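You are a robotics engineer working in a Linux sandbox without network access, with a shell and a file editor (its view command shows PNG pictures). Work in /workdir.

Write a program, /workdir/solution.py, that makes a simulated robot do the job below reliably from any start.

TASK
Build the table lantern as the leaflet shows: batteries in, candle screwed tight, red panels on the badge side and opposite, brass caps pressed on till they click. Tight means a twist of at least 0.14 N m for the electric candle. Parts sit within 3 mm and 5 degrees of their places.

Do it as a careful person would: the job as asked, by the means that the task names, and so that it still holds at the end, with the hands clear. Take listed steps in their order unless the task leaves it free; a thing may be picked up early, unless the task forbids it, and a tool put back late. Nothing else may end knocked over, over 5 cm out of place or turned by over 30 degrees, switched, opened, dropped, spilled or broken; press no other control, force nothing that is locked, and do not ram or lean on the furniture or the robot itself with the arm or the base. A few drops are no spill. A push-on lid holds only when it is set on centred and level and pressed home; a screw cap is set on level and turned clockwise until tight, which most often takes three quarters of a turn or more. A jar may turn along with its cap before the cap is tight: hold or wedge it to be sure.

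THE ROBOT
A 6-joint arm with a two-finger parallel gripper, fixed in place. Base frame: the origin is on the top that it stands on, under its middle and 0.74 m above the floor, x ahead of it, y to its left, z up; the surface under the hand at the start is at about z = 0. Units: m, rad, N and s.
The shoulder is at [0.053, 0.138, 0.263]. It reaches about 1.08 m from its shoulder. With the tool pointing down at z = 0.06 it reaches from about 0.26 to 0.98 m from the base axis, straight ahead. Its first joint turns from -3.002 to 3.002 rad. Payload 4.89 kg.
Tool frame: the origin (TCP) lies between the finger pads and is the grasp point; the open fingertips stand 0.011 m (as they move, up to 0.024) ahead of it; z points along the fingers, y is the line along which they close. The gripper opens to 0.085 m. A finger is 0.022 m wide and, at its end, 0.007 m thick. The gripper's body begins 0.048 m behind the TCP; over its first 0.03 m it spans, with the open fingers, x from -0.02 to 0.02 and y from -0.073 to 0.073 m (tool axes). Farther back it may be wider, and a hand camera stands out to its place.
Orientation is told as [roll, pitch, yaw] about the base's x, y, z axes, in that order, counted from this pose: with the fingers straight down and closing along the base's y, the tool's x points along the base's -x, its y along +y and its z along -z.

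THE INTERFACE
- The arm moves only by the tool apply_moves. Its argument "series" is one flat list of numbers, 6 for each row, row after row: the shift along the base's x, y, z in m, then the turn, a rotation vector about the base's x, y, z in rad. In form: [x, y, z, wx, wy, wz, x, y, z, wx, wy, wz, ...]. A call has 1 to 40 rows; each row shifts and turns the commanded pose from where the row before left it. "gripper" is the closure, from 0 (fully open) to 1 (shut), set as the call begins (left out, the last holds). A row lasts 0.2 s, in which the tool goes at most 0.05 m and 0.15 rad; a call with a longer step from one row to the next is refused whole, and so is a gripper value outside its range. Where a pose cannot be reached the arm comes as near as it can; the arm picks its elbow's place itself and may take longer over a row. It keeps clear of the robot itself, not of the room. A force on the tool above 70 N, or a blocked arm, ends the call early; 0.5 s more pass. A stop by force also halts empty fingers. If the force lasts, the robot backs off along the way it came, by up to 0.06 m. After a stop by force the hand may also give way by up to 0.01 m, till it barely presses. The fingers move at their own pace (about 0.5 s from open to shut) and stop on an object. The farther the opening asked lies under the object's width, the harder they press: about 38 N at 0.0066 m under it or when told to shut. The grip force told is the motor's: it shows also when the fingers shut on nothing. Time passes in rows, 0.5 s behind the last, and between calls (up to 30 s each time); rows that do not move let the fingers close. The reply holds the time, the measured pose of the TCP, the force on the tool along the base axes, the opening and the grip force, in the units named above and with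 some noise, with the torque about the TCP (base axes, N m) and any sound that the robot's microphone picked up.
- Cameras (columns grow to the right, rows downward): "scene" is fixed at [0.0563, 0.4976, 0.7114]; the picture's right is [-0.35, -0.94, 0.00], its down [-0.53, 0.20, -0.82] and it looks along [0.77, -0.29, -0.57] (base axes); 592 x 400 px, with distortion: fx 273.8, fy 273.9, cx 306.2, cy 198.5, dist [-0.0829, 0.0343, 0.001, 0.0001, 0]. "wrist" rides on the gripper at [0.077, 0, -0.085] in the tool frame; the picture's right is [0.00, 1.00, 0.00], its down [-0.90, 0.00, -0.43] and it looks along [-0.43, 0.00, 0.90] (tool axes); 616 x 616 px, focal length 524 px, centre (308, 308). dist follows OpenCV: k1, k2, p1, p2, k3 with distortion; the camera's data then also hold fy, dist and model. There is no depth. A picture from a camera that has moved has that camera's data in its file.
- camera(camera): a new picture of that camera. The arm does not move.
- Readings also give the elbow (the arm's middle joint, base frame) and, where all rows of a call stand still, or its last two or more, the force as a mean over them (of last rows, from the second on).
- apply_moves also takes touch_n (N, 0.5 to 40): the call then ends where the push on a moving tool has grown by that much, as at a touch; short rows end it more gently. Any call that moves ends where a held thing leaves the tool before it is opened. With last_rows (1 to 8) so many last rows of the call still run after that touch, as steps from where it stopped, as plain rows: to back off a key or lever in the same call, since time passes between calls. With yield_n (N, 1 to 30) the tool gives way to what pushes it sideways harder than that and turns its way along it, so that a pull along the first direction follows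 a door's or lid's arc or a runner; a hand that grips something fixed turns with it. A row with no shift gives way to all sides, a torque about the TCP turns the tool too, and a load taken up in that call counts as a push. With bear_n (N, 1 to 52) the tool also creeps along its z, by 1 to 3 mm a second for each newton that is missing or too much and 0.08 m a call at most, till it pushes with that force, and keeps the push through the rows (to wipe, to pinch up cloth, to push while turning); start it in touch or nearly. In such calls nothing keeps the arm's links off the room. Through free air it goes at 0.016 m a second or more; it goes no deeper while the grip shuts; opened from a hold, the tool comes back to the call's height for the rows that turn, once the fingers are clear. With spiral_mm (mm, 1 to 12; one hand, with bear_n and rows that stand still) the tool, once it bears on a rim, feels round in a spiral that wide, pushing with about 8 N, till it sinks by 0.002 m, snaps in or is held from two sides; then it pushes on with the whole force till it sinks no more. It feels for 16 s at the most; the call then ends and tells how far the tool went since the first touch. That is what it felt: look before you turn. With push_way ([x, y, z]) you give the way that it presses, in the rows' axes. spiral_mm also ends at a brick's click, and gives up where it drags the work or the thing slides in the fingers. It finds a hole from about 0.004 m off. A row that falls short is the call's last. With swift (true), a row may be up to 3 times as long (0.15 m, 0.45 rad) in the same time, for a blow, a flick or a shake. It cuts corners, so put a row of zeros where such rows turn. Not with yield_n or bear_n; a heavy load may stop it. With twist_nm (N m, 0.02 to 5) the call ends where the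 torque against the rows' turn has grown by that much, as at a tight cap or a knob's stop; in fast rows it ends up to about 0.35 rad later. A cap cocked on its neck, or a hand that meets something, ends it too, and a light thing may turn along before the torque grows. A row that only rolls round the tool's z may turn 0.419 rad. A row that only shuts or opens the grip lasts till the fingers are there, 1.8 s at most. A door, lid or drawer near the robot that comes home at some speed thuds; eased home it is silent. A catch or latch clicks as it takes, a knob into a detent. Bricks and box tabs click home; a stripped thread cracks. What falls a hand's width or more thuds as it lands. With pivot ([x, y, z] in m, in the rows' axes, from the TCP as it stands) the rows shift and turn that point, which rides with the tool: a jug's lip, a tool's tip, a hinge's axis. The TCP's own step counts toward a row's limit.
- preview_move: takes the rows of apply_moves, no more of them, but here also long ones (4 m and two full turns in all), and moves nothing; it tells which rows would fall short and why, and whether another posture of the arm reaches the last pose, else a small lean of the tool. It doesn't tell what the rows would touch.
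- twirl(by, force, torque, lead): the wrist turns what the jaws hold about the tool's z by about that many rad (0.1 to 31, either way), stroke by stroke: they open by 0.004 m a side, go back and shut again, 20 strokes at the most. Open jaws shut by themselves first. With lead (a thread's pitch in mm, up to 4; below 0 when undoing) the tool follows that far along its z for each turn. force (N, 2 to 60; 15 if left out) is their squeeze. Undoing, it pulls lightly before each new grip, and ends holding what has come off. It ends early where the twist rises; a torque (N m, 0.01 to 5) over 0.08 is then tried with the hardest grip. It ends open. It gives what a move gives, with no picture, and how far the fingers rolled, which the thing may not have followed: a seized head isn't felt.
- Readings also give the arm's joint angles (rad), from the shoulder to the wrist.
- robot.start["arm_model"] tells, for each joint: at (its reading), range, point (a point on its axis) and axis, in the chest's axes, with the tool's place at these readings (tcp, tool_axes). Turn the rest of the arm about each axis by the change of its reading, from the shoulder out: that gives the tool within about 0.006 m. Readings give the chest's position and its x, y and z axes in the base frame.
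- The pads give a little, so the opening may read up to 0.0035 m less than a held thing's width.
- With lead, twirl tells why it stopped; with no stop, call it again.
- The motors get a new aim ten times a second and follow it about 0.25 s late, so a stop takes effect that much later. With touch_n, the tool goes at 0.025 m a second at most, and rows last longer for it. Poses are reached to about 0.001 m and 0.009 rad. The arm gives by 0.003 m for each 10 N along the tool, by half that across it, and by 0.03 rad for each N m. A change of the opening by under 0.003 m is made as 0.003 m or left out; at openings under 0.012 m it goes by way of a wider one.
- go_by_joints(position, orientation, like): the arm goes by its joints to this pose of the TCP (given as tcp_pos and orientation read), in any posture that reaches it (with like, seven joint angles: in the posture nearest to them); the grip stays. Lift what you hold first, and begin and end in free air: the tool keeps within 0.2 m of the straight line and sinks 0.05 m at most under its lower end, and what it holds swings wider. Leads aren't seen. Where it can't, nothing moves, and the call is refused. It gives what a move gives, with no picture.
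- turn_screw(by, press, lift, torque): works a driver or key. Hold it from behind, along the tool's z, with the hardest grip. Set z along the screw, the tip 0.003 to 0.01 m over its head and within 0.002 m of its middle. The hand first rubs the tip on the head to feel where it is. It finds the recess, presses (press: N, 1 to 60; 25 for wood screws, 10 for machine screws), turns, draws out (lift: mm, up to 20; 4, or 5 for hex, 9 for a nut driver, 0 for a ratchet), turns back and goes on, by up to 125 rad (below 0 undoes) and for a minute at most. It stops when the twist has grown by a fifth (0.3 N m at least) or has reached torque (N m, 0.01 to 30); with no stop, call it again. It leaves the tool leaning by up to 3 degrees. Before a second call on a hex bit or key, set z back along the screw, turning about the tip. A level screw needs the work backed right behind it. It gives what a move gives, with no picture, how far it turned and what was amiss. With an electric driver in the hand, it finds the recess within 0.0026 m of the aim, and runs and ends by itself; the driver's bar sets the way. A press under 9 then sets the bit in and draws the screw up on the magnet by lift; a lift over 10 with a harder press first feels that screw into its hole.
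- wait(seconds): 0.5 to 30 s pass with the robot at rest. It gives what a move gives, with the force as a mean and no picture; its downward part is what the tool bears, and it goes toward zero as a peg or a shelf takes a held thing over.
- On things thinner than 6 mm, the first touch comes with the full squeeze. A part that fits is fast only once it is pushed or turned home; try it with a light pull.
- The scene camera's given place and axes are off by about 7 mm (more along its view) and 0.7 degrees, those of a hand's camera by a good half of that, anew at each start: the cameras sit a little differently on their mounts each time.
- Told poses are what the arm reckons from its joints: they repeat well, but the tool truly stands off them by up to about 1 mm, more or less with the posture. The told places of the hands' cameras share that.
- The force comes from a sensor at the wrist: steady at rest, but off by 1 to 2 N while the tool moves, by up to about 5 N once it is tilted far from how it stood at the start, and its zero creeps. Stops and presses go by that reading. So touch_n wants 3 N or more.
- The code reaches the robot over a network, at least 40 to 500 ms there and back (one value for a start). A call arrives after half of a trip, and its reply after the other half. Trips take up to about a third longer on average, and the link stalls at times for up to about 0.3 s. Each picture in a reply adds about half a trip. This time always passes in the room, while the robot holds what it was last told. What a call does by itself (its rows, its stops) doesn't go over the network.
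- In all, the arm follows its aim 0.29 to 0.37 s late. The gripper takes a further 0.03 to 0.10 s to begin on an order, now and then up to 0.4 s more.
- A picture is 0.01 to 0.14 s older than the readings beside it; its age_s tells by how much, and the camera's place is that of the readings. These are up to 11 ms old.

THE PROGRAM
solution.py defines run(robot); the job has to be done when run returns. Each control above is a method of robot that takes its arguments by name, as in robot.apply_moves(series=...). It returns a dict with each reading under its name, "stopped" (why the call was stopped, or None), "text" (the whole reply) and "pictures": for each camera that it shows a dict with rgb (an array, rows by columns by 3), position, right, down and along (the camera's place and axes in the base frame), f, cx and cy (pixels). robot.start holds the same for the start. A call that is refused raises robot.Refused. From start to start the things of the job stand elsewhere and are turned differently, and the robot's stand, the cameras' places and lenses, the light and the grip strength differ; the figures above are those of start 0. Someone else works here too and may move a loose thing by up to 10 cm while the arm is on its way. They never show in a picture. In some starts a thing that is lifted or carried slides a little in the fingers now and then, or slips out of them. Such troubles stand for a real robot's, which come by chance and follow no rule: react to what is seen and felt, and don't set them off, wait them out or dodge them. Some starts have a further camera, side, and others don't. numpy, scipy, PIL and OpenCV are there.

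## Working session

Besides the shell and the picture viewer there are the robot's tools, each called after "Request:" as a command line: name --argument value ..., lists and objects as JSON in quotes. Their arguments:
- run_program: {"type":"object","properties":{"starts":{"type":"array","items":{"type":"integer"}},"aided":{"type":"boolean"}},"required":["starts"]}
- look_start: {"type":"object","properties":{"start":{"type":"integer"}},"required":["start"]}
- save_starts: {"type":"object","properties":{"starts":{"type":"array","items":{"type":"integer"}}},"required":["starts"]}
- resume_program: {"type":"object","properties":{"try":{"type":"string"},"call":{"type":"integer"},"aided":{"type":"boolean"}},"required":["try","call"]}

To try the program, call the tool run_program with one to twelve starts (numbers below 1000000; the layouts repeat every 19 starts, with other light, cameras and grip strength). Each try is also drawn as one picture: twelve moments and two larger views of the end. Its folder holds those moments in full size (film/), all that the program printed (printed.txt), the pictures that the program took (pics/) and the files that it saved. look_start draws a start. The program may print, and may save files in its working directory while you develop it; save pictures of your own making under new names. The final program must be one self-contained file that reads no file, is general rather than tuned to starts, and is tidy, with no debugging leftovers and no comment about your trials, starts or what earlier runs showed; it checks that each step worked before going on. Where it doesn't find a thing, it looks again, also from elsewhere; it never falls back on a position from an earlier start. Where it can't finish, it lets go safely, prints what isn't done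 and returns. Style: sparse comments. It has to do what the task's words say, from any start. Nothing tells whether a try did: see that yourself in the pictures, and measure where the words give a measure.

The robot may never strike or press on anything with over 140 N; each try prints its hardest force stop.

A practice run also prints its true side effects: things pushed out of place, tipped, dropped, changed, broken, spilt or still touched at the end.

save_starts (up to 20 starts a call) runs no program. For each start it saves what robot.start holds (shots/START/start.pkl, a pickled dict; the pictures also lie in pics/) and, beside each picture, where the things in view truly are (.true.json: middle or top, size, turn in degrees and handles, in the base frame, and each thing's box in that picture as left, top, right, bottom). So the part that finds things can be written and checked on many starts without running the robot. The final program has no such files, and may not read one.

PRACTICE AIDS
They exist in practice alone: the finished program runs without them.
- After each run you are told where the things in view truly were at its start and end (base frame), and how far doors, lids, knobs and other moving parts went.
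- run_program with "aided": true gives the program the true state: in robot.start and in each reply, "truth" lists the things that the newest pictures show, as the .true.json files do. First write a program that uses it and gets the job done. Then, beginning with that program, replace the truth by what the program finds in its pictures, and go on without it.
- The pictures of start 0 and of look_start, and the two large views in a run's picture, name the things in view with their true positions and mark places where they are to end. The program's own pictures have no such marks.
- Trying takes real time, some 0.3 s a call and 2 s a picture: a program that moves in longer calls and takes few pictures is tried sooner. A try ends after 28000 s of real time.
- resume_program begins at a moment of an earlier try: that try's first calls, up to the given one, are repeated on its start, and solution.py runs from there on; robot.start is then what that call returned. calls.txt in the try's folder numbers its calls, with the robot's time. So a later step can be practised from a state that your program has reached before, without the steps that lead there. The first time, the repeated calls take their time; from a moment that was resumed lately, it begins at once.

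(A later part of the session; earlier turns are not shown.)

View /workdir/v/a.png

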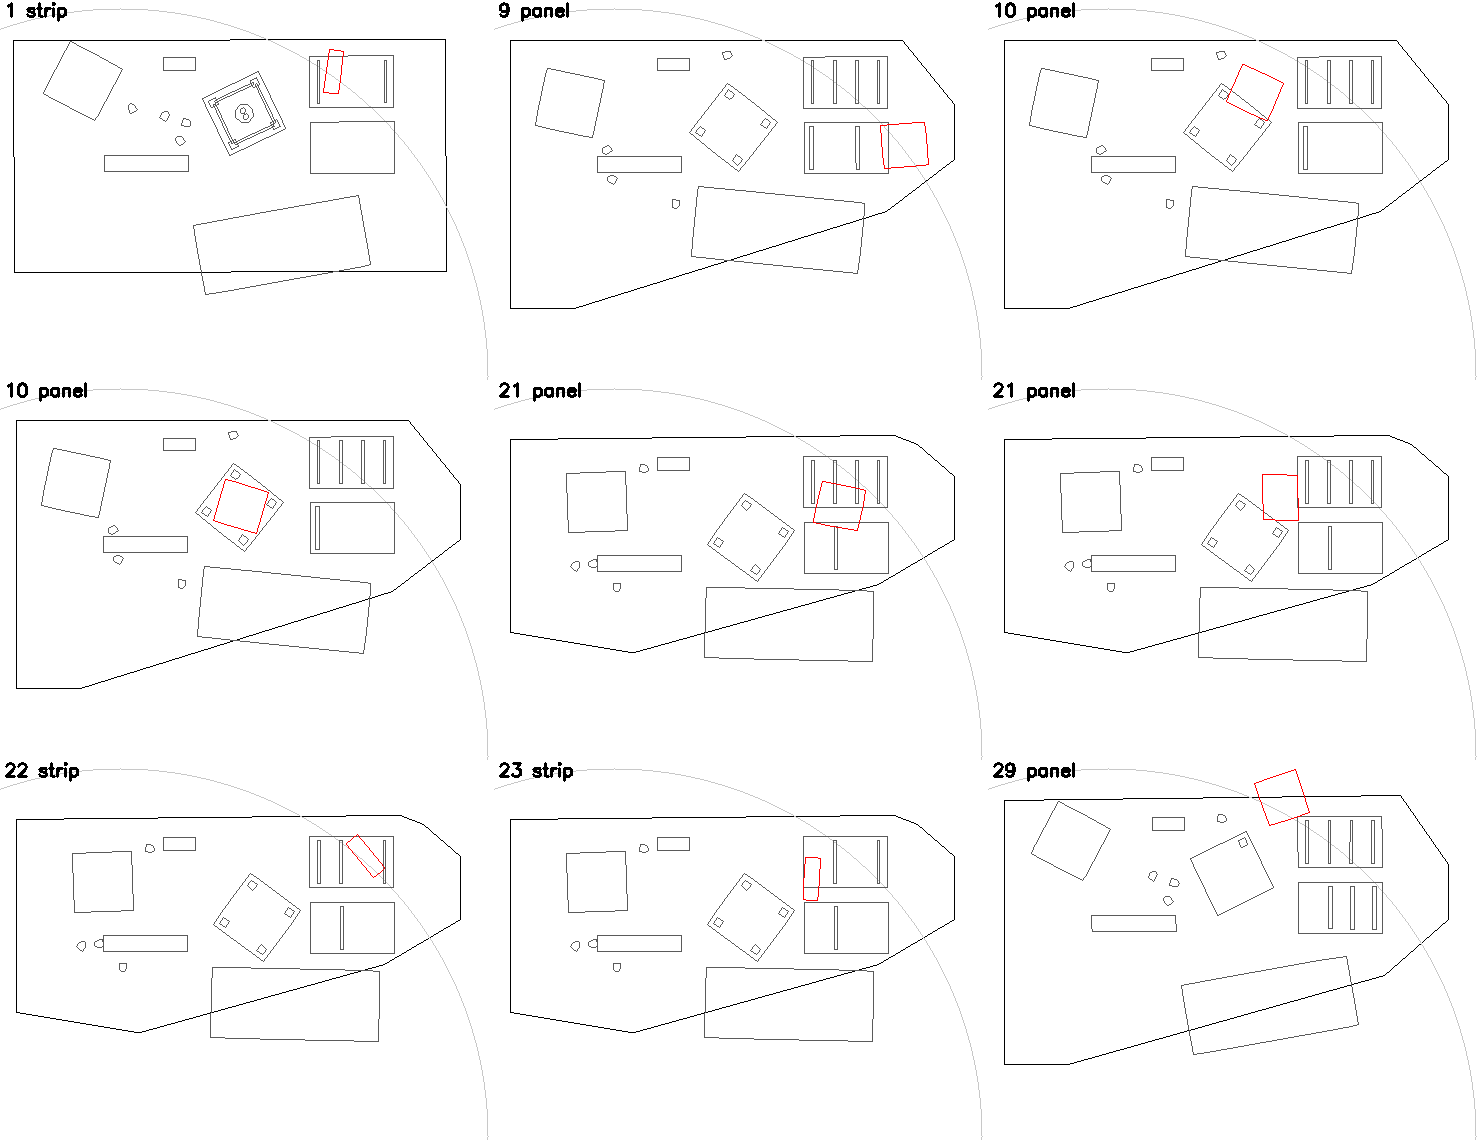

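```bash
cd /workdir && wc -l src/*.py && cat src/g_grips.py
```

```text
   216 src/a_geom.py
   137 src/b_parts.py
   273 src/c_vision.py
   429 src/d_scene.py
   293 src/e_arm.py
    84 src/f_worker.py
   365 src/g_grips.py
    54 src/h_seats.py
   255 src/i_finder.py
   317 src/j_handler.py
   172 src/k_job.py
  2595 total


# ---------------------------------------------------------------- choosing grips

ROUND, PLATES = ("battery", "candle", "cap"), ("panel", "strip")
WIDTHS = {"battery": 14, "candle": 48, "cap": 18, "post": 18, "panel": 5, "strip": 5, "frame": 14, "base": 39, "leaflet": 3}
STANDOFF, RETREAT = 0.065, 0.05
LEAN = 0.1


class Grip:
    """The tool's pose in a part's frame, with the fingertips so many mm past a point of the part.

    With a skew the fingers meet a plate at that angle, and it settles between them as it is lifted.
    """

    def __init__(self, point, frame, tilt, width, depth, cost, skew=0.0):
        self.least, self.width, self.cost = width * MM, (width + 2 * depth * abs(np.tan(skew))) * MM, cost
        self.skew = skew  # DEV
        self.tool, self.settled = (
            pose(np.array(point) * MM, rot(frame) @ rot(EX * a) @ rot(EY * tilt) @ DOWN) @ pose((depth * MM - fingertip(w)) * EZ)
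            for a, w in ((skew, self.width), (0, self.least)))


def both_ways(*values):
    return [s * v for v in values for s in (1, -1)]


def low_depth(tilt, radius):
    """How far slanted fingertips can go past the axis of a lying part before they meet the table."""
    return (radius - 1.3 - 11 * abs(np.cos(tilt))) / abs(np.sin(tilt))


def grips(thing):
    kind, width, none = thing.kind, WIDTHS[thing.kind], np.zeros(3)
    tilts, slants = [0] + both_ways(0.2, 0.4, 0.6, 0.85), both_ways(0.8, 1.0, 1.2, 1.4, PI / 2, 1.9, 2.3)
    quarters = np.arange(4)[:, None] * PI / 2 * EZ
    if kind == "battery" and thing.upright:
        found = [Grip(41 * EZ, none, t, width, 12 - 8 * abs(t), abs(t)) for t in tilts]
    elif kind == "battery":
        found = [Grip(40 * EZ, none, t, width, low_depth(t, 7), abs(t - 0.9) / 2) for t in slants[2:]]
    elif kind == "candle" and thing.upright:
        found = [Grip(52 * EZ, none, t, width, 16, abs(t)) for t in tilts]
    elif kind == "candle":
        found = [Grip(44 * EZ, none, t, width, depth, abs(t - 0.7) / 3 + (14 - depth) / 20)
                 for t in both_ways(0.6) + slants for depth in (14, 4)]
    elif kind == "cap" and thing.upright:
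        found = [Grip((2 + 11 * abs(np.sin(t))) * EZ, none, t, width, 0, abs(t)) for t in tilts]
    elif kind == "cap":
        found = [Grip((5.5 + 4.5 * abs(t) if abs(t) < 1.6 else 6) * EZ, none, t, width, low_depth(t, 9),
                      abs(abs(t) - 1.25) + 0.4 * (t < 0)) for t in slants]
    elif kind == "post":
        found = [Grip(150 * EZ, q, t, width, 19, abs(t)) for q in quarters for t in tilts if thing.upright]
    elif kind == "base":
        found = [Grip(45 * EZ, k * PI / 4 * EZ, t, width, 7 - 10 * abs(t), abs(t)) for k in range(8) for t in tilts[:5]]
    elif kind == "leaflet":
        found = [Grip((aside, 149, 264), rotvec(rot(-EX * PI / 6) @ rot(q)), t, width, 22, abs(t) + abs(aside) / 100)
                 for q in quarters[::2] for t in tilts[:5] for aside in [0] + both_ways(60, 120)]
    else:
        height, depth = {"panel": (102, 10), "strip": (30, 8), "frame": (45, 14)}[kind]
        found = [Grip((aside, 0, height), q, t, width, depth, abs(t) + abs(aside) / 40)
                 for q in quarters[::2] for t in tilts for aside in (0, -18, 18)]
    return sorted(found, key=lambda grip: grip.cost)


def edge_grips(centre, axes, length, thickness, height):
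    """Grips on the faces of a plate that lies in the x-z plane of these axes, from any of its edges."""
    found = []
    for k, half in itertools.product(range(4), (0, PI)):
        frame = axes @ rot(EY * k * PI / 2) @ rot(EZ * half)
        along, out = (height, length) if k % 2 else (length, height)
        for aside in [0] + both_ways(20, 38) * (along > 100):
            edge, cost = centre + frame @ (aside, 0, out / 2), 1 + abs(aside) / 200
            found += [Grip(edge - 9 * frame[:, 2], rotvec(frame), t, thickness, 7, cost + abs(t) / 4)
                      for t in [0] + both_ways(0.4, 0.8, 1.05)]
            found += [Grip(edge - depth / np.cos(skew) * frame[:, 2], rotvec(frame), 0, thickness, depth,
                           cost + 2 * abs(skew) + 2 / depth, skew) for skew in both_ways(0.25, 0.5, 0.7) for depth in (7, 4)]
    return found


def rough_grips(thing):
    """Grips that won't do for seating a part but are good enough to put it down elsewhere."""
    kind, slants, found = thing.kind, both_ways(0.8, 1.0, 1.2, PI / 2, 1.9, 2.1, 2.3), []
    if kind == "cap" and not thing.upright:
        found = [Grip(9 * EZ, EX * yaw, t, 8.9 + 12.2 * abs(np.sin(yaw)) + 8.9 * np.cos(yaw), low_depth(t, 9), 2 + abs(np.cos(t)))
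                 for yaw in [PI / 2] + both_ways(1.15, 0.75, 0.35) for t in slants]
    elif kind == "post" and thing.astray:
        for z, roll, t in itertools.product((36, 60, 85, 110, 135, 158), np.arange(16) * PI / 8, slants):
            width = 18 * (abs(np.cos(roll)) + abs(np.sin(roll)))
            found.append(Grip(z * EZ, roll * EZ, t, width, low_depth(t, 9), width / 9 + abs(z - 105) / 100))
    elif kind == "panel" and thing.astray:
        found = edge_grips(56 * EZ, np.eye(3), 107, 5, 112)
    elif kind == "strip" and thing.astray:
        found = edge_grips(18.5 * EZ, np.eye(3), 107, 5, 37)
        for aside, roll, t in itertools.product([0] + both_ways(20, 42), [0] + both_ways(0.25, 0.5), slants):
            width, rise = 37 * np.cos(roll) + 5 * abs(np.sin(roll)), 18.5 * abs(np.sin(roll))
            found += [Grip((aside, 0, 18.5), EX * (a + roll), t, width, low_depth(t, max(rise + 1, 2.6)),
                           1.5 + abs(aside) / 100 + abs(np.cos(t)) + 3 * abs(roll)) for a in both_ways(PI / 2)]
    elif kind == "frame" and thing.astray:
        found = edge_grips(6 * EZ, rot(EX * PI / 2), 146, 12, 146)
        found += [Grip((aside, 60 * a, 6), q * EZ, t + PI / 2, 26, low_depth(t, 6), 1 + abs(np.cos(t)) / 2)
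                  for aside in (0, -25, 25) for a in (-1, 1) for q in (0, PI) for t in slants]
    return sorted(found, key=lambda grip: grip.cost)


def likes(kind, T):
    """The poses in which a part looks and fits as in this one."""
    if kind in ROUND and abs(T[2, 2]) < 0.5:
        across = unit(np.cross(T[:3, 2], EZ))
        T = pose(T[:3, 3], np.c_[np.cross(across, T[:3, 2]), across, T[:3, 2]])
        return [T @ turned(EZ, half + roll) for half in (0, PI) for roll in ((0, -0.3, 0.3) if kind == "candle" else (0,))]
    count = 24 if kind in ROUND else 1 if kind == "post" else 2
    return [T @ turned(EZ, 2 * PI * k / count) for k in range(count)]


def backed(T, distance):
    return shifted(T, -distance * T[:3, 2])


def awkwardness(space, T, *others):
    """Grows as the room between T and the other poses gets tight or the arm nears the ends of its reach."""
    gap = space.gap(T)
    for other in others:
        gap = min(gap, space.gap(T, other)) if gap > 0.0008 else gap
    if gap <= 0.0008:
        return np.inf
    q = joints_for(T)
    return 100 * max(0.006 - gap, 0) + np.maximum(0.25 - np.minimum(q - JOINT_LOW, JOINT_HIGH - q), 0).sum()


class Move:
    """A way to take a part: the grip, the part's pose as gripped and the opening to come with."""

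    def __init__(self, cost, grip, start, opening):
        self.cost, self.grip, self.start, self.opening = cost, grip, start, opening
        self.tool = start @ grip.tool


class Stroke:
    """A way to move a part with the fingertips: touch it along a direction, bear on it and follow these poses."""

    def __init__(self, opening, direction, poses):
        self.opening, self.direction, self.poses, self.tool = opening, direction, poses, poses[0]
        self.approach = [shifted(self.tool, up * EZ - 0.02 * direction) for up in (0.04, 0)]


class Planner:
    """Chooses how to take a part so that it can also be put where it has to go."""

    def __init__(self, part, others, table, tried=()):
        self.part, self.others, self.table, self.floor, self.tried = part, others, table, table.z, tried
        self.grips, self.rough = grips(part), rough_grips(part)
        self.taking_here = functools.cache(functools.partial(self.taking, part.pose))

    def around(self):
        return np.concatenate([carry(t.pose, t.shape.cloud) for t in self.others])

    def room(self, T):
        """The gap between the part at T and the other things."""
        return self.part.shape.distance(carry(inverse(T), self.around)).min()

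    def wariness(self, tool):
        """A cost on tool poses that were tried in vain more than once."""
        return max(sum(near(tool, T, 0.01, 0.3) for T in self.tried) - 1, 0)

    def taking(self, T, grip):
        """The move that takes the part at T with this grip, or None."""
        kind, best = self.part.kind, Move(np.inf, grip, T, OPEN)
        if kind not in ROUND and (T @ grip.tool)[2, 2] > min((T @ grip.settled)[2, 2] + 1e-6, -0.2):
            return None
        for spare in (0.016, 0.009):
            space = Space(self.others + [Thing(kind, T)], self.floor, grip.width + spare)
            for P in likes(kind, T) if kind in ROUND else [T]:
                tool = P @ grip.tool
                cost = grip.cost + awkwardness(space, tool, backed(tool, STANDOFF)) + abs(tool[2, 1]) + self.wariness(tool)
                if cost < best.cost and joints_for(shifted(tool, 0.032 * Thing(kind, P).way_up)) is not None:
                    best = Move(cost, grip, P, space.width)
                if best.cost < grip.cost + 0.06:
                    return best
        return best if best.cost < np.inf else None

    def can_take(self, more_grips=()):
        return any(self.taking_here(grip) for grip in [*self.grips, *more_grips])

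    def putting(self, goals, rise, grip_tool, width, slack=0.0):
        """The cost of lowering the part by so much onto the best goal, that goal's index and the part's pose."""
        space, best = Space(self.others, self.floor, width + 0.008, slack=slack), (np.inf, None, None)
        for k, goal in enumerate(goals):
            for P in likes(self.part.kind, goal):
                tool = P @ grip_tool
                cost = awkwardness(space, tool, shifted(tool, rise * EZ), backed(tool, RETREAT)) + self.wariness(tool)
                if cost < best[0]:
                    best = (cost, k, P)
                if cost < 0.01:
                    return best
        return best

    def move(self, T, goals, rise, known=None, more_grips=()):
        """The best move from T to any of the goals, or None."""
        best, least, known = None, np.inf, {} if known is None else known
        taking = self.taking_here if T is self.part.pose else functools.partial(self.taking, T)
        for grip in [*self.grips, *more_grips]:
            move = taking(grip) if grip.cost + known.get(grip, 0) < least else None
            if move and move.cost < least:
                if grip not in known:
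                    known[grip] = self.putting(goals, rise, grip.settled, grip.width)[0]
                if move.cost + known[grip] < least:
                    least = move.cost + known[grip]
                    best = Move(least, grip, move.start, move.opening)
        return best

    def clearance(self, points):
        return np.min([t.shape.distance(carry(inverse(t.pose), points)) for t in self.others], axis=0)

    def roominess(self, spots):
        low, high = (self.clearance(spots + height * EZ) for height in (0.01, 0.2))
        return 2 * np.minimum(low, 0.07) + np.minimum(high, 0.18) - 0.3 * np.abs(np.hypot(*spots[:, :2].T) - 0.68)

    def free_spots(self):
        """Roomy spots on the table, the best first."""
        spots, chosen = self.table.spots(0.08), []
        spots = spots[self.clearance(spots + 0.01 * EZ) > self.part.shape.radius + 0.012]
        for spot in spots[np.argsort(-self.roominess(spots))]:
            if all(np.linalg.norm(spot - other) > 0.09 for other in chosen):
                chosen.append(spot)
        return chosen[:5]

    def walls(self):
        """Frames at the foot of the racks' sides, with y pointing outward, and the heights there; the roomiest first."""
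        found = []
        for rack, k in itertools.product((t for t in self.others if t.kind in RACKS), range(4)):
            length, width, height = rack.shape.bounds[1]
            found += [(rack.pose @ turned(EZ, k * PI / 2) @ pose((aside, length if k % 2 else width, 0)), height)
                      for aside in [0] + both_ways((width if k % 2 else length) - 0.03) * (k % 2 == 0 or bool(width > 0.05))]
        return sorted(found, key=lambda pair: -self.roominess(carry(pair[0], [0.01 * EY]))[0])

    def stands(self, rest):
        """For each free place, the part's poses if it rested there in this way. Plates are leant against a rack."""
        centred = shifted(rest, -carry(rest, np.mean(self.part.shape.bounds, axis=0)) * (1, 1, 0))
        if self.part.kind not in PLATES:
            return [[level(*spot, yaw) @ centred for yaw in np.arange(12) * PI / 6] for spot in self.free_spots()]
        leaning = [wall @ pose((0, 0.003 + LEAN * height, 0), rot(EX * LEAN)) for wall, height in self.walls()]
        loose = Planner(self.part, [t for t in self.others if t.kind not in RACKS], self.table)
        return [[T @ turned(EZ, half) @ centred for half in (0, PI)] for T in leaning if loose.room(T @ centred) > 0.015][:10]

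    def resting_places(self):
        return [T for rest in RESTS[self.part.kind] for poses in self.stands(rest) for T in poses]

    def detour(self, goals, rise, coming=()):
        """A place from which the part can go to a goal once the coming things stand, and the move to that place.

        A fallen flat-sided part may have to be turned upright in several stages.
        """
        part = self.part
        if not (part.kind in ROUND or part.astray) or not self.can_take(self.rough):
            return None, None
        rests = RESTS[part.kind]
        if part.kind in ROUND:
            rests = [min(rests, key=lambda T: abs(T[2, 2] - part.pose[2, 2]))]
        for stage, (_, alike) in enumerate(itertools.groupby(rests, lambda T: round(T[2, 2]))):
            resting, alike, known, places = copy.copy(part), list(alike), {}, []
            resting.pose = alike[0]
            later = Planner(resting, [*self.others, *coming], self.table)
            for poses in [poses for rest in alike for poses in later.stands(rest)]:
                onward = [later.move(T, goals, rise, known, later.rough if stage else ()) for T in poses]
                for second in sorted(filter(None, onward), key=lambda move: move.cost):
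                    first = self.move(part.pose, [second.start], 0.03, more_grips=self.rough)
                    if first:
                        return second.start, first
                    places.append(second.start)
            goals, rise = (goals if stage else []) + places[:24], 0.03
        return None, None

    def first_move(self, goals, rise):
        return self.move(self.part.pose, goals, rise) or self.detour(goals, rise)[1]

    def best_stroke(self, strokes):
        space = Space(self.others, self.floor, strokes[0].opening)
        free = (s for s in sorted(strokes, key=lambda s: self.wariness(s.tool)) if space.gap(s.tool) > 0.003)
        return next((s for s in free if space.gap(*s.approach, *s.poses, shifted(s.poses[-1], 0.04 * EZ)) > 0.003), None)

    def rake(self, spot, turn=0.0):
        """The stroke that drags the part by its top to this spot and turns it by so much, or None."""
        part = self.part
        start, end = pose(part.centre), level(*spot[:2], part.centre[2], turn)
        need = min(self.room(part.pose) - 0.002, 0.003)
        if any(self.room(T @ inverse(start) @ part.pose) < need for T in straight(start, end, 0.012)):
            return None
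        opening = 0.05 if part.kind == "panel" else 0.0
        tips = pose(np.ptp(part.shape.bounds, axis=0).min() / 2 * EZ)
        hands = [tips @ pose(axes=rot(EZ * yaw) @ rot(EY * tilt) @ DOWN) for tilt in (0, 0.3, -0.3) for yaw in np.arange(12) * PI / 6]
        return self.best_stroke([Stroke(opening, -EZ, [backed(T @ hand, fingertip(opening)) for T in (start, end)]) for hand in hands])

    def swing_up(self, wall, length):
        """The stroke that pushes a flat panel against a wall and swings it up until it leans there, or None."""
        tips = [carry(wall, rot(EX * a) @ (0, length, 0.0014) + (0.005 * np.sin(a) + 0.011) * EY)
                for a in np.linspace(0, PI / 2 + LEAN, 15)]
        hands = [pose(fingertip(0) * EZ, wall[:3, :3] @ rot(EZ * yaw) @ DOWN) for yaw in both_ways(PI / 2)]
        return self.best_stroke([Stroke(0.0, -wall[:3, 1], [shifted(hand, tip) for tip in tips]) for hand in hands])

    def stroke(self):
        """A stroke that brings a fallen part nearer to being taken, or None."""
        part = self.part
        if part.kind == "panel" and abs(part.pose[2, 1]) > 0.99 and part.centre[2] < self.floor + 0.008:
            for wall, _ in sorted(self.walls(), key=lambda pair: np.linalg.norm(carry(pair[0], 0.06 * EY) - part.centre)):
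                turn, spot = heading(wall[:3, 0]) - heading(part.pose[:3, 0]), carry(wall, 0.062 * EY)
                swing = self.swing_up(wall, (0.112 if abs(wrap(turn, PI)) < PI / 4 else 0.107) - 0.004)
                there = np.linalg.norm(spot - part.centre) < 0.011 and abs(wrap(turn, PI / 2)) < 0.25
                stroke = swing and (swing if there else self.rake(spot, wrap(turn, PI / 2)))
                if stroke and self.table.inset(spot) > 0.04:
                    return stroke
        here = np.r_[part.centre[:2], self.floor]
        spots = np.r_[[here], self.table.spots(min(self.table.inset(here), 0.08))]
        merit = self.roominess(spots) - 0.2 * np.linalg.norm(spots - here, axis=1)
        return next(filter(None, (self.rake(spots[k]) for k in np.argsort(-merit) if merit[k] > merit[0] + 0.01)), None)

    def slide(self, T, only=None):
        """The best move that slides the part over the table to this pose, or None."""
        best, least = None, np.inf
        for grip in only or self.grips:
            space, ends = Space(self.others, self.floor, grip.width + 0.024), (self.part.pose @ grip.tool, T @ grip.tool)
            stations = [backed(ends[0], STANDOFF), *ends, backed(ends[1], STANDOFF)]
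            if grip.cost < least and space.gap(*stations) > 0.004:
                cost = grip.cost + self.wariness(ends[0]) + 3 * max(-0.3 - joints_for(stations[0])[1], 0)
                if cost < least and all(self.clear_of_part(P, grip, space.width) for P in (self.part.pose, T)):
                    best, least = Move(cost, grip, self.part.pose, space.width), cost
        return best

    def slides(self, steps, suits):
        """The suitable poses, the nearest first, that the part can slide to by these shifts and turns in its own frame."""
        part = self.part
        inset, need = min(self.table.inset(part.centre) - 0.01, 0.09), min(self.room(part.pose) - 0.001, 0.008)
        for x, y, yaw in sorted(steps, key=lambda s: np.linalg.norm(np.multiply(s, (1, 1, 0.5 * part.shape.radius)))):
            T = part.pose @ level(x, y, 0, yaw)
            if (self.table.inset(Thing(part.kind, T).centre) > inset and self.room(T) > need and suits(T)
                    and all(self.room(S) > need for S in straight(part.pose, T, 0.012))):
                yield T

    def clear_of_part(self, T, grip, opening):
        """Whether the arm can come to this grip on the part at T without meeting the part itself."""
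        part, standoff = Thing(self.part.kind, T), backed(T @ grip.tool, STANDOFF)
        return (Space([part], self.floor, opening).gap(standoff, T @ grip.tool) > -0.008
                and shoulder_gap(part, joints_for(standoff)[0]) > 0.005)

    def leaflet_aside(self, leaflet, solve):
        """The nearest place for the leaflet at which solve(planner) finds a way to the part, or None."""
        part, rest = self.part, [t for t in self.others if t is not leaflet]
        without, mover = Planner(part, rest, self.table), Planner(leaflet, rest + [part], self.table)
        mover.grips = [grip for grip in mover.grips if mover.slide(leaflet.pose, [grip])]
        moves = [solve(without)]
        if not moves[0]:
            return None
        moves += itertools.islice(filter(None, map(without.taking_here, without.grips + without.rough)), 12)
        bodies = np.array([body_balls(joints_for(move.tool), moves[0].opening, NO_LOAD) for move in moves])

        def makes_way(T):
            gaps = leaflet.shape.distance(carry(inverse(T), bodies[..., :3].reshape(-1, 3))) - bodies[..., 3].ravel()
            return gaps.reshape(len(moves), -1).min(1).max() > 0.015

        steps = itertools.product(np.arange(-15, 16) * 0.03, np.arange(-12, 7) * 0.02, np.arange(-4, 5) * 0.12)
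        for T in itertools.islice(mover.slides(steps, makes_way), 60):
            if mover.slide(T) and solve(Planner(part, rest + [Thing("leaflet", T)], self.table)):
                return T
        return None
```

```bash
cd /workdir && cat src/j_handler.py src/k_job.py
```

```text
# ---------------------------------------------------------------- handling things

class Handler(Finder):
    def __init__(self, robot):
        super().__init__(robot)
        self.held_width, self.tried = 0.0, []

    def planner(self, part):
        return Planner(part, self.scene.but(part), self.scene.table, self.tried)

    def close_on(self, tool, grip):
        """Goes in from the standoff and shuts the fingers. Backs out again unless they meet the grip's width."""
        arm, opening = self.arm, self.arm.width
        arm.through((backed(tool, STANDOFF - 0.01), 0.005), (backed(tool, 0.004), 0.005), (tool, 0.002), touch_n=6)
        if apart(arm.tool, tool)[0] < 0.003:
            arm.grip(0)
            log('  gripped', arm.width, diff(inverse(tool) @ arm.tool), arm.force, arm.reading['grasp_force'])  # DEV
            if max(grip.least - 0.005, 0.5 * grip.least) < arm.width < min(grip.width + 0.005, 1.5 * grip.width):
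                return True
            arm.grip(opening)
        arm.line(backed(tool, STANDOFF), 0.01)
        return False

    def take(self, part, move):
        arm, grip = self.arm, move.grip
        log('TAKE', part.kind, desc(part.pose), move.cost, joints_for(move.start @ grip.tool))  # DEV
        part.pose = move.start
        self.tried.append(part.pose @ grip.tool)
        self.open_to(move.opening)
        self.go(backed(part.pose @ grip.tool, STANDOFF))
        self.confirm(part, self.snap())
        if self.space(part).gap(part.pose @ grip.tool) < -0.001:
            raise Trouble(f"no room for the fingers at the {part.kind}")
        if not self.close_on(part.pose @ grip.tool, grip):
            self.forget(part)
            raise Trouble(f"the fingers missed the {part.kind}")
        error = inverse(arm.tool) @ part.pose @ grip.tool
        self.held, self.held_width = part, min(arm.width, grip.least)
        self.hold = pose(error[:3, 3] * (1, 0, 1), rot(rotvec(error[:3, :3]) * EY)) @ inverse(grip.settled)
        arm.shift(0.03 * part.way_up, 0.005)
        self.check_grip()

    @property
    def grip_lost(self):
        return self.arm.width < 0.5 * self.held_width

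    def check_grip(self):
        if self.held and self.grip_lost:
            part, self.held = self.held, None
            part.pose = self.arm.tool @ self.hold
            self.forget(part)
            raise Trouble(f"the {part.kind} slipped out of the fingers")

    def see_hold(self, view):
        """Corrects how the part sits in the fingers, also where a flat-sided one has slid between them."""
        part, tool, others = self.held, view.tool, self.scene.but(self.held)
        pads = backed(tool, 0.01 - fingertip(self.held_width))
        found = fit(part.shape, part.pose, [view], (0.001, 0.0005, 0.0003, 0.004, 0.02, 0.004), others, pads, 0.002)
        log('  hold', diff(inverse(pads) @ found.pose @ inverse(part.pose) @ pads), found.score, found.count)  # DEV
        if part.kind not in ROUND:
            swung = [shifted(pads @ turned(EY, a) @ inverse(pads) @ part.pose, -0.008 * EZ) for a in np.linspace(-0.3, 0.3, 31)]
            slid = max((fit(part.shape, T, [view], (0.001, 0.0005, 0.001, 0.004, 0.02, 0.004), others, pads, 0.002)
                        for T in likeliest(part.shape, swung, [view], others, 0.012, 0.001, [EZ])[:4]),
                       key=lambda f: f.support)
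            if slid.support > found.support + 0.75:
                log('  SLID', diff(inverse(pads) @ slid.pose @ inverse(part.pose) @ pads), slid.score, slid.count)  # DEV
                found = slid
        if found.score > 0.4:
            part.pose, self.hold = found.pose, inverse(tool) @ found.pose

    def release(self):
        arm = self.arm
        self.held, self.base_checked = None, False
        arm.grip(self.held_width + 0.008)
        arm.fly(straight(arm.aim, backed(arm.tool, RETREAT), 0.02))

    def over(self, goal, height):
        """The tool's pose with the held part this far over the goal."""
        return shifted(goal, height * EZ) @ inverse(self.hold)

    def height_over(self, goal):
        return (self.arm.tool @ self.hold - goal)[2, 3]

    def lower(self, goal, *stages):
        """Lowers the held part through these heights, each with its stride, until it meets something."""
        gentle = 6 if self.held.kind in PLATES else 10
        self.arm.through(*[(self.over(goal, height), stride) for height, stride in stages], touch_n=gentle)
        log('  lower', diff(inverse(goal) @ self.arm.tool @ self.hold), self.arm.force)  # DEV

    def enter(self, goal, inside, feel_round):
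        """Lowers the held part past the rim of its seat. Returns whether it got below that height."""
        self.lower(goal, (self.height_over(goal) - 0.002, 0.002), (inside - 0.007, 0.002))
        if feel_round and self.height_over(goal) > inside:
            self.check_grip()
            self.arm.follow([self.arm.aim] * 2, bear_n=8, spiral_mm=3, push_way=[0.0, 0.0, -1.0])
            log('  spiral', diff(inverse(goal) @ self.arm.tool @ self.hold), self.arm.force)  # DEV
        return self.height_over(goal) < inside

    def bring_home(self, goal):
        """Takes a part that has entered its seat to the bottom. Returns whether it is deep enough to be let go."""
        kind = self.held.kind
        if kind != "battery" and self.height_over(goal) > 0.003 and not self.grip_lost:
            self.lower(goal, (0.002, 0.005), (-0.008, 0.002))
        if kind in ROUND and self.height_over(goal) > 0.003 and not self.grip_lost:
            self.push(self.over(goal, 0), 30 if kind == "battery" else 12, lambda: self.height_over(goal) < 0.001)
        return kind in ROUND or self.grip_lost or self.height_over(goal) < 0.007

    def push(self, target, limit, arrived):
        """Bears down by steps, steering against the arm's sideways give, until arrived() or the force limit."""
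        arm, idle = self.arm, self.arm.force[2]
        for _ in range(80):
            if arrived() or arm.force[2] - idle > limit:
                break
            if arm.shift(np.r_[0.6 * (target - arm.tool)[:2, 3], -0.0025]):
                break
            log('    push', (arm.tool - target)[:3, 3] * 1e3, arm.force)  # DEV
        done = arrived()
        arm.line(arm.tool, 0.005)
        return done

    def aim_at(self, place, height):
        """Hovers over a place on the lantern until a picture agrees, and returns that place as seen."""
        for _ in range(3):
            self.arm.line(self.over(self.base.pose @ place, height), 0.005, touch_n=6)
            self.check_grip()
            view = self.snap()
            self.see_hold(view.without_load())
            seen = self.see_lantern(view)
            self.move_lantern(seen)
            if near(self.held.pose, shifted(seen @ place, height * EZ), 0.004, 0.04):
                break
        return seen @ place

    def insert(self, seats):
        """Puts the held part into one of these seats, or down again if this grip won't do."""
        part = self.held
        entry, clear = ENTRY[part.kind], CLEAR[part.kind]
        _, k, goal = self.planner(part).putting([self.base.pose @ seat.pose for seat in seats], clear + HEADROOM,
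                                                inverse(self.hold), self.held_width, 0.002)
        if goal is None or abs(self.hold[1, 2]) > 0.1:
            self.set_down()
            raise Trouble(f"the {part.kind} has to be taken anew")
        place = inverse(self.base.pose) @ goal
        log('PUT', SEATS.index(seats[k]), joints_for(self.over(goal, 0)))  # DEV
        self.tried.append(self.over(goal, 0))
        self.go(self.over(goal, clear + HEADROOM))
        for attempt in range(3):
            again = attempt > 0 or part.kind == "candle"
            goal = self.aim_at(place, (entry if again else clear) + 0.006)
            self.arm.clicked = False
            if self.enter(goal, INSIDE[part.kind], again) and self.bring_home(goal):
                part.seat, part.pose = seats[k], self.base.pose @ place
                part.secured = part.kind not in ROUND and not self.grip_lost and abs(self.height_over(goal)) < 0.0015
                return self.release()
        self.arm.line(self.over(goal, clear + HEADROOM), 0.005)
        self.set_down()
        raise Trouble(f"the {part.kind} does not go into its seat")

    def set_down(self, place=None):
        """Puts the held part at this place, or else in a free slot or on a free spot."""
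        arm, part, planner = self.arm, self.held, self.planner(self.held)
        places = planner.resting_places() if place is None else [place]
        goal = planner.putting(places, 0.03, inverse(self.hold), self.held_width, 0.002)[2]
        if goal is None:
            raise Trouble(f"nowhere to put the {part.kind} down")
        log('DOWN', desc(goal))  # DEV
        self.tried.append(self.over(goal, 0))
        self.go(self.over(goal, 0.03))
        self.check_grip()
        self.see_hold(self.snap().without_load())
        arm.through((self.over(goal, 0.005), 0.005), (self.over(goal, -0.008), 0.001), touch_n=4)
        log('  down', diff(inverse(goal) @ arm.tool @ self.hold), arm.force)  # DEV
        part.pose = goal
        self.release()
        if part.kind not in ROUND:
            self.withdraw()
            self.forget(part)

    def shove(self, part, stroke):
        """Moves a fallen part with the fingertips."""
        arm, dragging = self.arm, len(stroke.poses) == 2
        log('SHOVE', part.kind, dragging, desc(part.pose), desc(stroke.poses[0]), desc(stroke.poses[-1]))  # DEV
        self.tried.append(stroke.tool)
        self.open_to(stroke.opening)
        self.go(stroke.approach[0])
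        if not arm.line(stroke.approach[1], 0.005, touch_n=4) or dragging:
            touched = arm.line(shifted(stroke.tool, 0.008 * stroke.direction), 0.002, touch_n=4)
            log('  touched', bool(touched), (arm.tool - stroke.tool)[:3, 3] * 1e3, arm.force)  # DEV
            if touched and dragging:
                arm.shift(-0.0025 * EZ)
                log('  bearing', arm.force)  # DEV
                arm.line(shifted(stroke.poses[1], (arm.aim - stroke.tool)[:3, 3]), 0.005, touch_n=15)
            elif touched and apart(arm.tool, stroke.tool)[0] < 0.007:
                arm.follow(stroke.poses)
        log('  shoved', (arm.tool - stroke.poses[-1])[:3, 3] * 1e3, arm.force)  # DEV
        arm.through((shifted(arm.aim, 0.008 * EZ), 0.002), (shifted(arm.aim, 0.04 * EZ), 0.01))
        self.forget(part)
        self.withdraw()

    def press(self, part):
        """Pushes a seated part home with the shut fingers."""
        arm = self.arm
        self.open_to(0)
        ridge = np.linspace(-0.015, 0.015, 31) if part.kind in ("panel", "strip", "frame") else np.zeros(1)
        top = carry(part.seat.pose, ridge[:, None] * EX + part.shape.bounds[1][2] * EZ)
        spot, space = carry(self.base.pose, top.mean(0)), self.space(part)
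        rise = max(INSIDE[part.kind] + 0.008, HEADROOM) * EZ
        for lean in (0, 0.12, 0.24, 0.36):
            axes = rot(EZ * bearing(spot)) @ rot(-EY * lean)
            poses = [backed(pose(spot - 0.009 * EZ, axes @ rot(EZ * yaw) @ DOWN), fingertip(0) + 0.009)
                     for yaw in np.arange(12) * PI / 6]
            costs = [awkwardness(space, T, shifted(T, rise)) + 0.05 * apart(T, arm.aim)[1] for T in poses]
            if min(costs) < np.inf:
                break
        else:
            raise Trouble(f"no way to press on the {part.kind}")
        touching = inverse(self.base.pose) @ poses[np.argmin(costs)]
        self.go(shifted(self.base.pose @ touching, rise))
        self.move_lantern(self.see_lantern(self.snap()))
        touching = self.base.pose @ touching

        def proud():
            ahead = carry(inverse(arm.tool) @ self.base.pose, top)
            return ahead[np.all(np.abs(ahead[:, :2]) < (0.011, 0.007), axis=1), 2].min(initial=1) - fingertip(0)

        def home():
            return arm.clicked and proud() < 0.0016 if part.kind == "cap" else proud() < 0.001

        arm.through((shifted(touching, 0.015 * EZ), 0.004), (shifted(touching, -0.008 * EZ), 0.0015), touch_n=4)
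        log('PRESS', part.kind, lean, proud() * 1e3)  # DEV
        present = proud() > -0.004
        done = present and (home() or self.push(touching, 50 if part.kind in ROUND else 20, home) or proud() < 0.0012)
        log('  pressed', done, proud() * 1e3)  # DEV
        arm.fly(straight(arm.aim, shifted(touching, rise), 0.01))
        if not present:
            self.forget(part)
        if not done:
            raise Trouble(f"the {part.kind} is not home")

    def screw(self, candle):
        """Turns the candle clockwise, stroke by stroke, until it holds the twist."""
        arm, grip, opening = self.arm, grips(candle)[0], 0.064
        self.open_to(opening)

        def stroke():
            space, spot = self.space(candle), carry(candle.pose, grip.tool[:3, 3])
            poses = [pose(spot, rot(-EZ * a) @ DOWN) for a in np.arange(52) * PI / 13]
            runs = [list(run) for free, run in itertools.groupby(poses, lambda T: space.gap(T) > 0.004) if free]
            if not runs or max(map(len, runs)) < 3:
                raise Trouble("no room to turn the candle")
            return max(runs, key=len)

        self.go(backed(stroke()[0], STANDOFF))
        self.move_lantern(self.see_lantern(self.snap()))
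        way, total, twist = stroke(), 0.0, 0.0
        idle = arm.twist
        if not self.close_on(way[0], grip):
            self.forget(candle)
            raise Trouble("the candle is not on its socket")
        while True:
            start = arm.reading["joint angles"][-1]
            sinking = [shifted(T, -THREAD_PITCH * k / 26 * EZ) for k, T in enumerate(way)]
            if arm.follow(sinking[1:], twist_nm=0.1):
                while twist < TIGHT and joints_for(way[-1])[5] - arm.reading["joint angles"][-1] > 0.07:
                    arm.follow([arm.aim @ turned(EZ, 0.06)])
                    twist = arm.twist - idle
                    log('  twist', total + arm.reading["joint angles"][-1] - start, twist)  # DEV
            total += arm.reading["joint angles"][-1] - start
            log('SCREW', total, arm.twist - idle, arm.force)  # DEV
            arm.grip(opening)
            if twist >= TIGHT or total > 8 * PI:
                break
            way = [shifted(T, (sinking[-1] - way[-1])[:3, 3]) for T in way]
            arm.fly(way[::-1])
            idle = arm.twist
            arm.grip(0)
        arm.fly(straight(arm.aim, backed(arm.aim, STANDOFF), 0.02))
        candle.pose = self.base.pose @ pose(0.0355 * EZ)
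        if twist < TIGHT:
            raise Trouble("the candle does not tighten")

    def slide(self, thing, T):
        """Draws the base or the leaflet over the table to this pose."""
        T = level(*T[:2, 3], thing.pose[2, 3], heading(T[:3, 0]))
        arm, move = self.arm, self.planner(thing).slide(T)
        if move is None:
            raise Trouble(f"no way to move the {thing.kind}")
        log('SLIDE', thing.kind, desc(thing.pose), desc(T))  # DEV
        self.tried.append(thing.pose @ move.grip.tool)
        self.open_to(move.opening)
        self.go(backed(thing.pose @ move.grip.tool, STANDOFF))
        if thing is self.base:
            self.move_lantern(self.see_lantern(self.snap()))
        if not self.close_on(thing.pose @ move.grip.tool, move.grip):
            if thing is not self.base:
                self.forget(thing)
            raise Trouble(f"the fingers missed the {thing.kind}")
        hold = inverse(arm.tool) @ thing.pose
        stopped = arm.line(T @ inverse(thing.pose) @ arm.aim, 0.004, touch_n=25 if thing is self.base else 8)
        reached = arm.tool @ hold
        thing.pose = level(*reached[:2, 3], self.scene.z, heading(reached[:3, 0]))
        log('  slid', desc(thing.pose), arm.force)  # DEV
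        arm.grip(move.opening)
        arm.fly(straight(arm.aim, backed(arm.tool, RETREAT), 0.02))
        if thing is not self.base:
            self.see_leaflet(thing)
        if stopped:
            raise Trouble(f"the {thing.kind} met something")

    def get_clear(self):
        """Backs the hand out of a tight spot after a step has failed."""
        arm, space = self.arm, self.space()
        if space.gap(arm.tool) < 0.003 or np.linalg.norm(arm.force) > 10:
            ways = [shifted(arm.tool, 0.04 * EZ)] + ([] if self.held else [backed(arm.tool, 0.04)])
            arm.line(max(ways, key=space.gap), 0.005, touch_n=20)


# ---------------------------------------------------------------- the job

class Builder(Handler):
    def __init__(self, robot):
        super().__init__(robot)
        self.chores = [self.take_stock, self.place_base, self.clear_caps]
        self.leaflet_due, self.unsettled = {}, False

    def seats_for(self, part):
        """The empty seats that suit a part, the farthest first."""
        return sorted((seat for seat in self.free_seats(part.kind) if seat.red == part.red),
                      key=lambda seat: -np.hypot(*(self.base.pose @ seat.pose)[:2, 3]))

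    def goals(self, part):
        return [self.base.pose @ seat.pose for seat in self.seats_for(part)], CLEAR[part.kind] + HEADROOM

    def take_stock(self):
        views = self.look_round()
        for leaflet in self.scene.all("leaflet"):
            if shoulder_gap(leaflet) < 0.011:
                self.nudge(leaflet)
                views = self.look_round()
        self.find_parts(views)

    def nudge(self, leaflet):
        """Draws the leaflet just out of the circle that the arm's shoulder sweeps."""
        steps = itertools.product(np.arange(-10, 11) * 0.01, np.arange(-3, 4) * 0.006, np.arange(-3, 4) * 0.04)
        planner = self.planner(leaflet)
        for T in planner.slides(steps, lambda P: shoulder_gap(Thing("leaflet", P)) > 0.02):
            if planner.slide(T):
                if not near(T, leaflet.pose, 0.015, 0.1):
                    self.leaflet_due.setdefault(None, leaflet.pose)
                return self.slide(leaflet, T)

    def place_base(self):
        T = roomy_place(self.base, self.scene.but(self.base), self.scene.table)
        if max(apart(T, self.base.pose)) > 0.005:
            self.slide(self.base, T)
            self.base_moved = True

    def clear_caps(self):
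        """Moves away caps that the finished lantern would shut in."""
        walls = lantern(self.base.pose, "post", "panel", "strip", "frame")
        staying = [t for t in self.scene.things if t.kind not in NEEDED] + walls
        for cap in self.scene.all("cap"):
            if not Planner(cap, staying, self.scene.table).can_take():
                place, move = self.planner(cap).detour(*self.goals(cap), walls)
                if move:
                    self.take(cap, move)
                    self.set_down(place)

    def fetch(self, kind):
        """Takes a part of this kind, or else brings one nearer to being taken."""
        parts = sorted((t for t in self.scene.all(kind) if not t.seat), key=lambda t: -np.hypot(*t.pose[:2, 3]))
        for part in parts:
            move = self.planner(part).move(part.pose, *self.goals(part))
            if move:
                return self.take(part, move)
        for part in parts:
            place, move = self.planner(part).detour(*self.goals(part))
            if move:
                self.take(part, move)
                return self.set_down(place)
        if self.make_way(parts, lambda planner: planner.first_move(*self.goals(planner.part))):
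            return None
        fallen = [part for part in parts if part.astray]
        for part in fallen:
            stroke = self.planner(part).stroke()
            if stroke:
                return self.shove(part, stroke)
        if not self.make_way(fallen, Planner.stroke):
            raise Trouble(f"no {kind} can be reached")

    def make_way(self, parts, solve):
        """Draws the leaflet aside if that opens a way to one of the parts. Returns whether it did."""
        for part, leaflet in itertools.product(parts, self.scene.all("leaflet")):
            T = self.planner(part).leaflet_aside(leaflet, solve)
            if T is not None:
                self.leaflet_due.setdefault(None if part.kind in ("frame", "cap") else "frame", leaflet.pose)
                self.slide(leaflet, T)
                return True
        return False

    def return_leaflet(self, stage):
        """Puts the leaflet where it is due once this kind of part is next, or at the end for None."""
        self.slide(self.scene.all("leaflet")[0], self.leaflet_due[stage])
        del self.leaflet_due[stage]

    def secure(self, part):
        """Screws or presses a seated part home."""
        if part.kind == "candle":
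            self.screw(part)
        else:
            self.press(part)
        part.secured = True

    def step(self):
        """Does the next thing that the job needs. Returns False once nothing is left."""
        loose = [t for t in self.seated if not t.secured]
        kind = next((seat.kind for seat in self.free_seats()), None)
        if self.base_moved and self.take_stock not in self.chores:
            self.find_lantern()
        elif self.held and self.held.kind == kind:
            self.insert(self.seats_for(self.held))
        elif self.held:
            self.set_down()
        elif self.last_seen:
            self.restock(next(iter(self.last_seen)))
        elif self.chores:
            self.chores[0]()
            self.chores.pop(0)
        elif loose:
            self.secure(loose[0])
        elif kind in self.leaflet_due:
            self.return_leaflet(kind)
        elif kind is None:
            return False
        elif len(self.scene.all(kind)) < NEEDED[kind]:
            self.restock(kind)
        else:
            self.fetch(kind)
        return True

    def attempt(self, action, *arguments):
        """The action's result, or True after printing why it failed."""
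        try:
            return action(*arguments)
        except (Trouble, self.arm.robot.Refused) as trouble:
            print("setback:", trouble)
            log('SETBACK', trouble)  # DEV
            self.unsettled = True
            return True

    def recover(self):
        """Takes stock after a setback. Where the arm has touched something, the leaflet's place is in doubt."""
        self.attempt(self.check_grip)
        self.attempt(self.get_clear)
        if self.arm.leant:
            self.attempt(self.withdraw)
            self.last_seen["leaflet"] = None
        self.unsettled = self.arm.leant = False

    def build(self):
        done = fruitless = 0
        while fruitless < PATIENCE and self.attempt(self.step):
            fruitless += 3 if self.unsettled else 1
            if self.unsettled or self.arm.leant:
                self.recover()
            if sum(t.secured for t in self.seated) > done:
                done, fruitless, self.tried = done + 1, 0, []
            save(self)  # DEV

    def finish(self):
        if self.held:
            self.attempt(self.set_down)
        for stage in ("frame", None):
            if stage in self.leaflet_due and not self.held:
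                self.attempt(self.return_leaflet, stage)
        self.attempt(self.withdraw)
        home = [t.seat for t in self.seated if t.secured]
        missing = collections.Counter(seat.kind for seat in SEATS if seat not in home)
        undone = [f"{count} x {kind} not fitted" for kind, count in missing.items()]
        undone += ["leaflet not put back"] * bool(self.leaflet_due)
        print("not done: " + ", ".join(undone) if undone else "the lantern is built")


def run(robot):
    builder = Builder(robot)
    builder.build()
    builder.finish()
```

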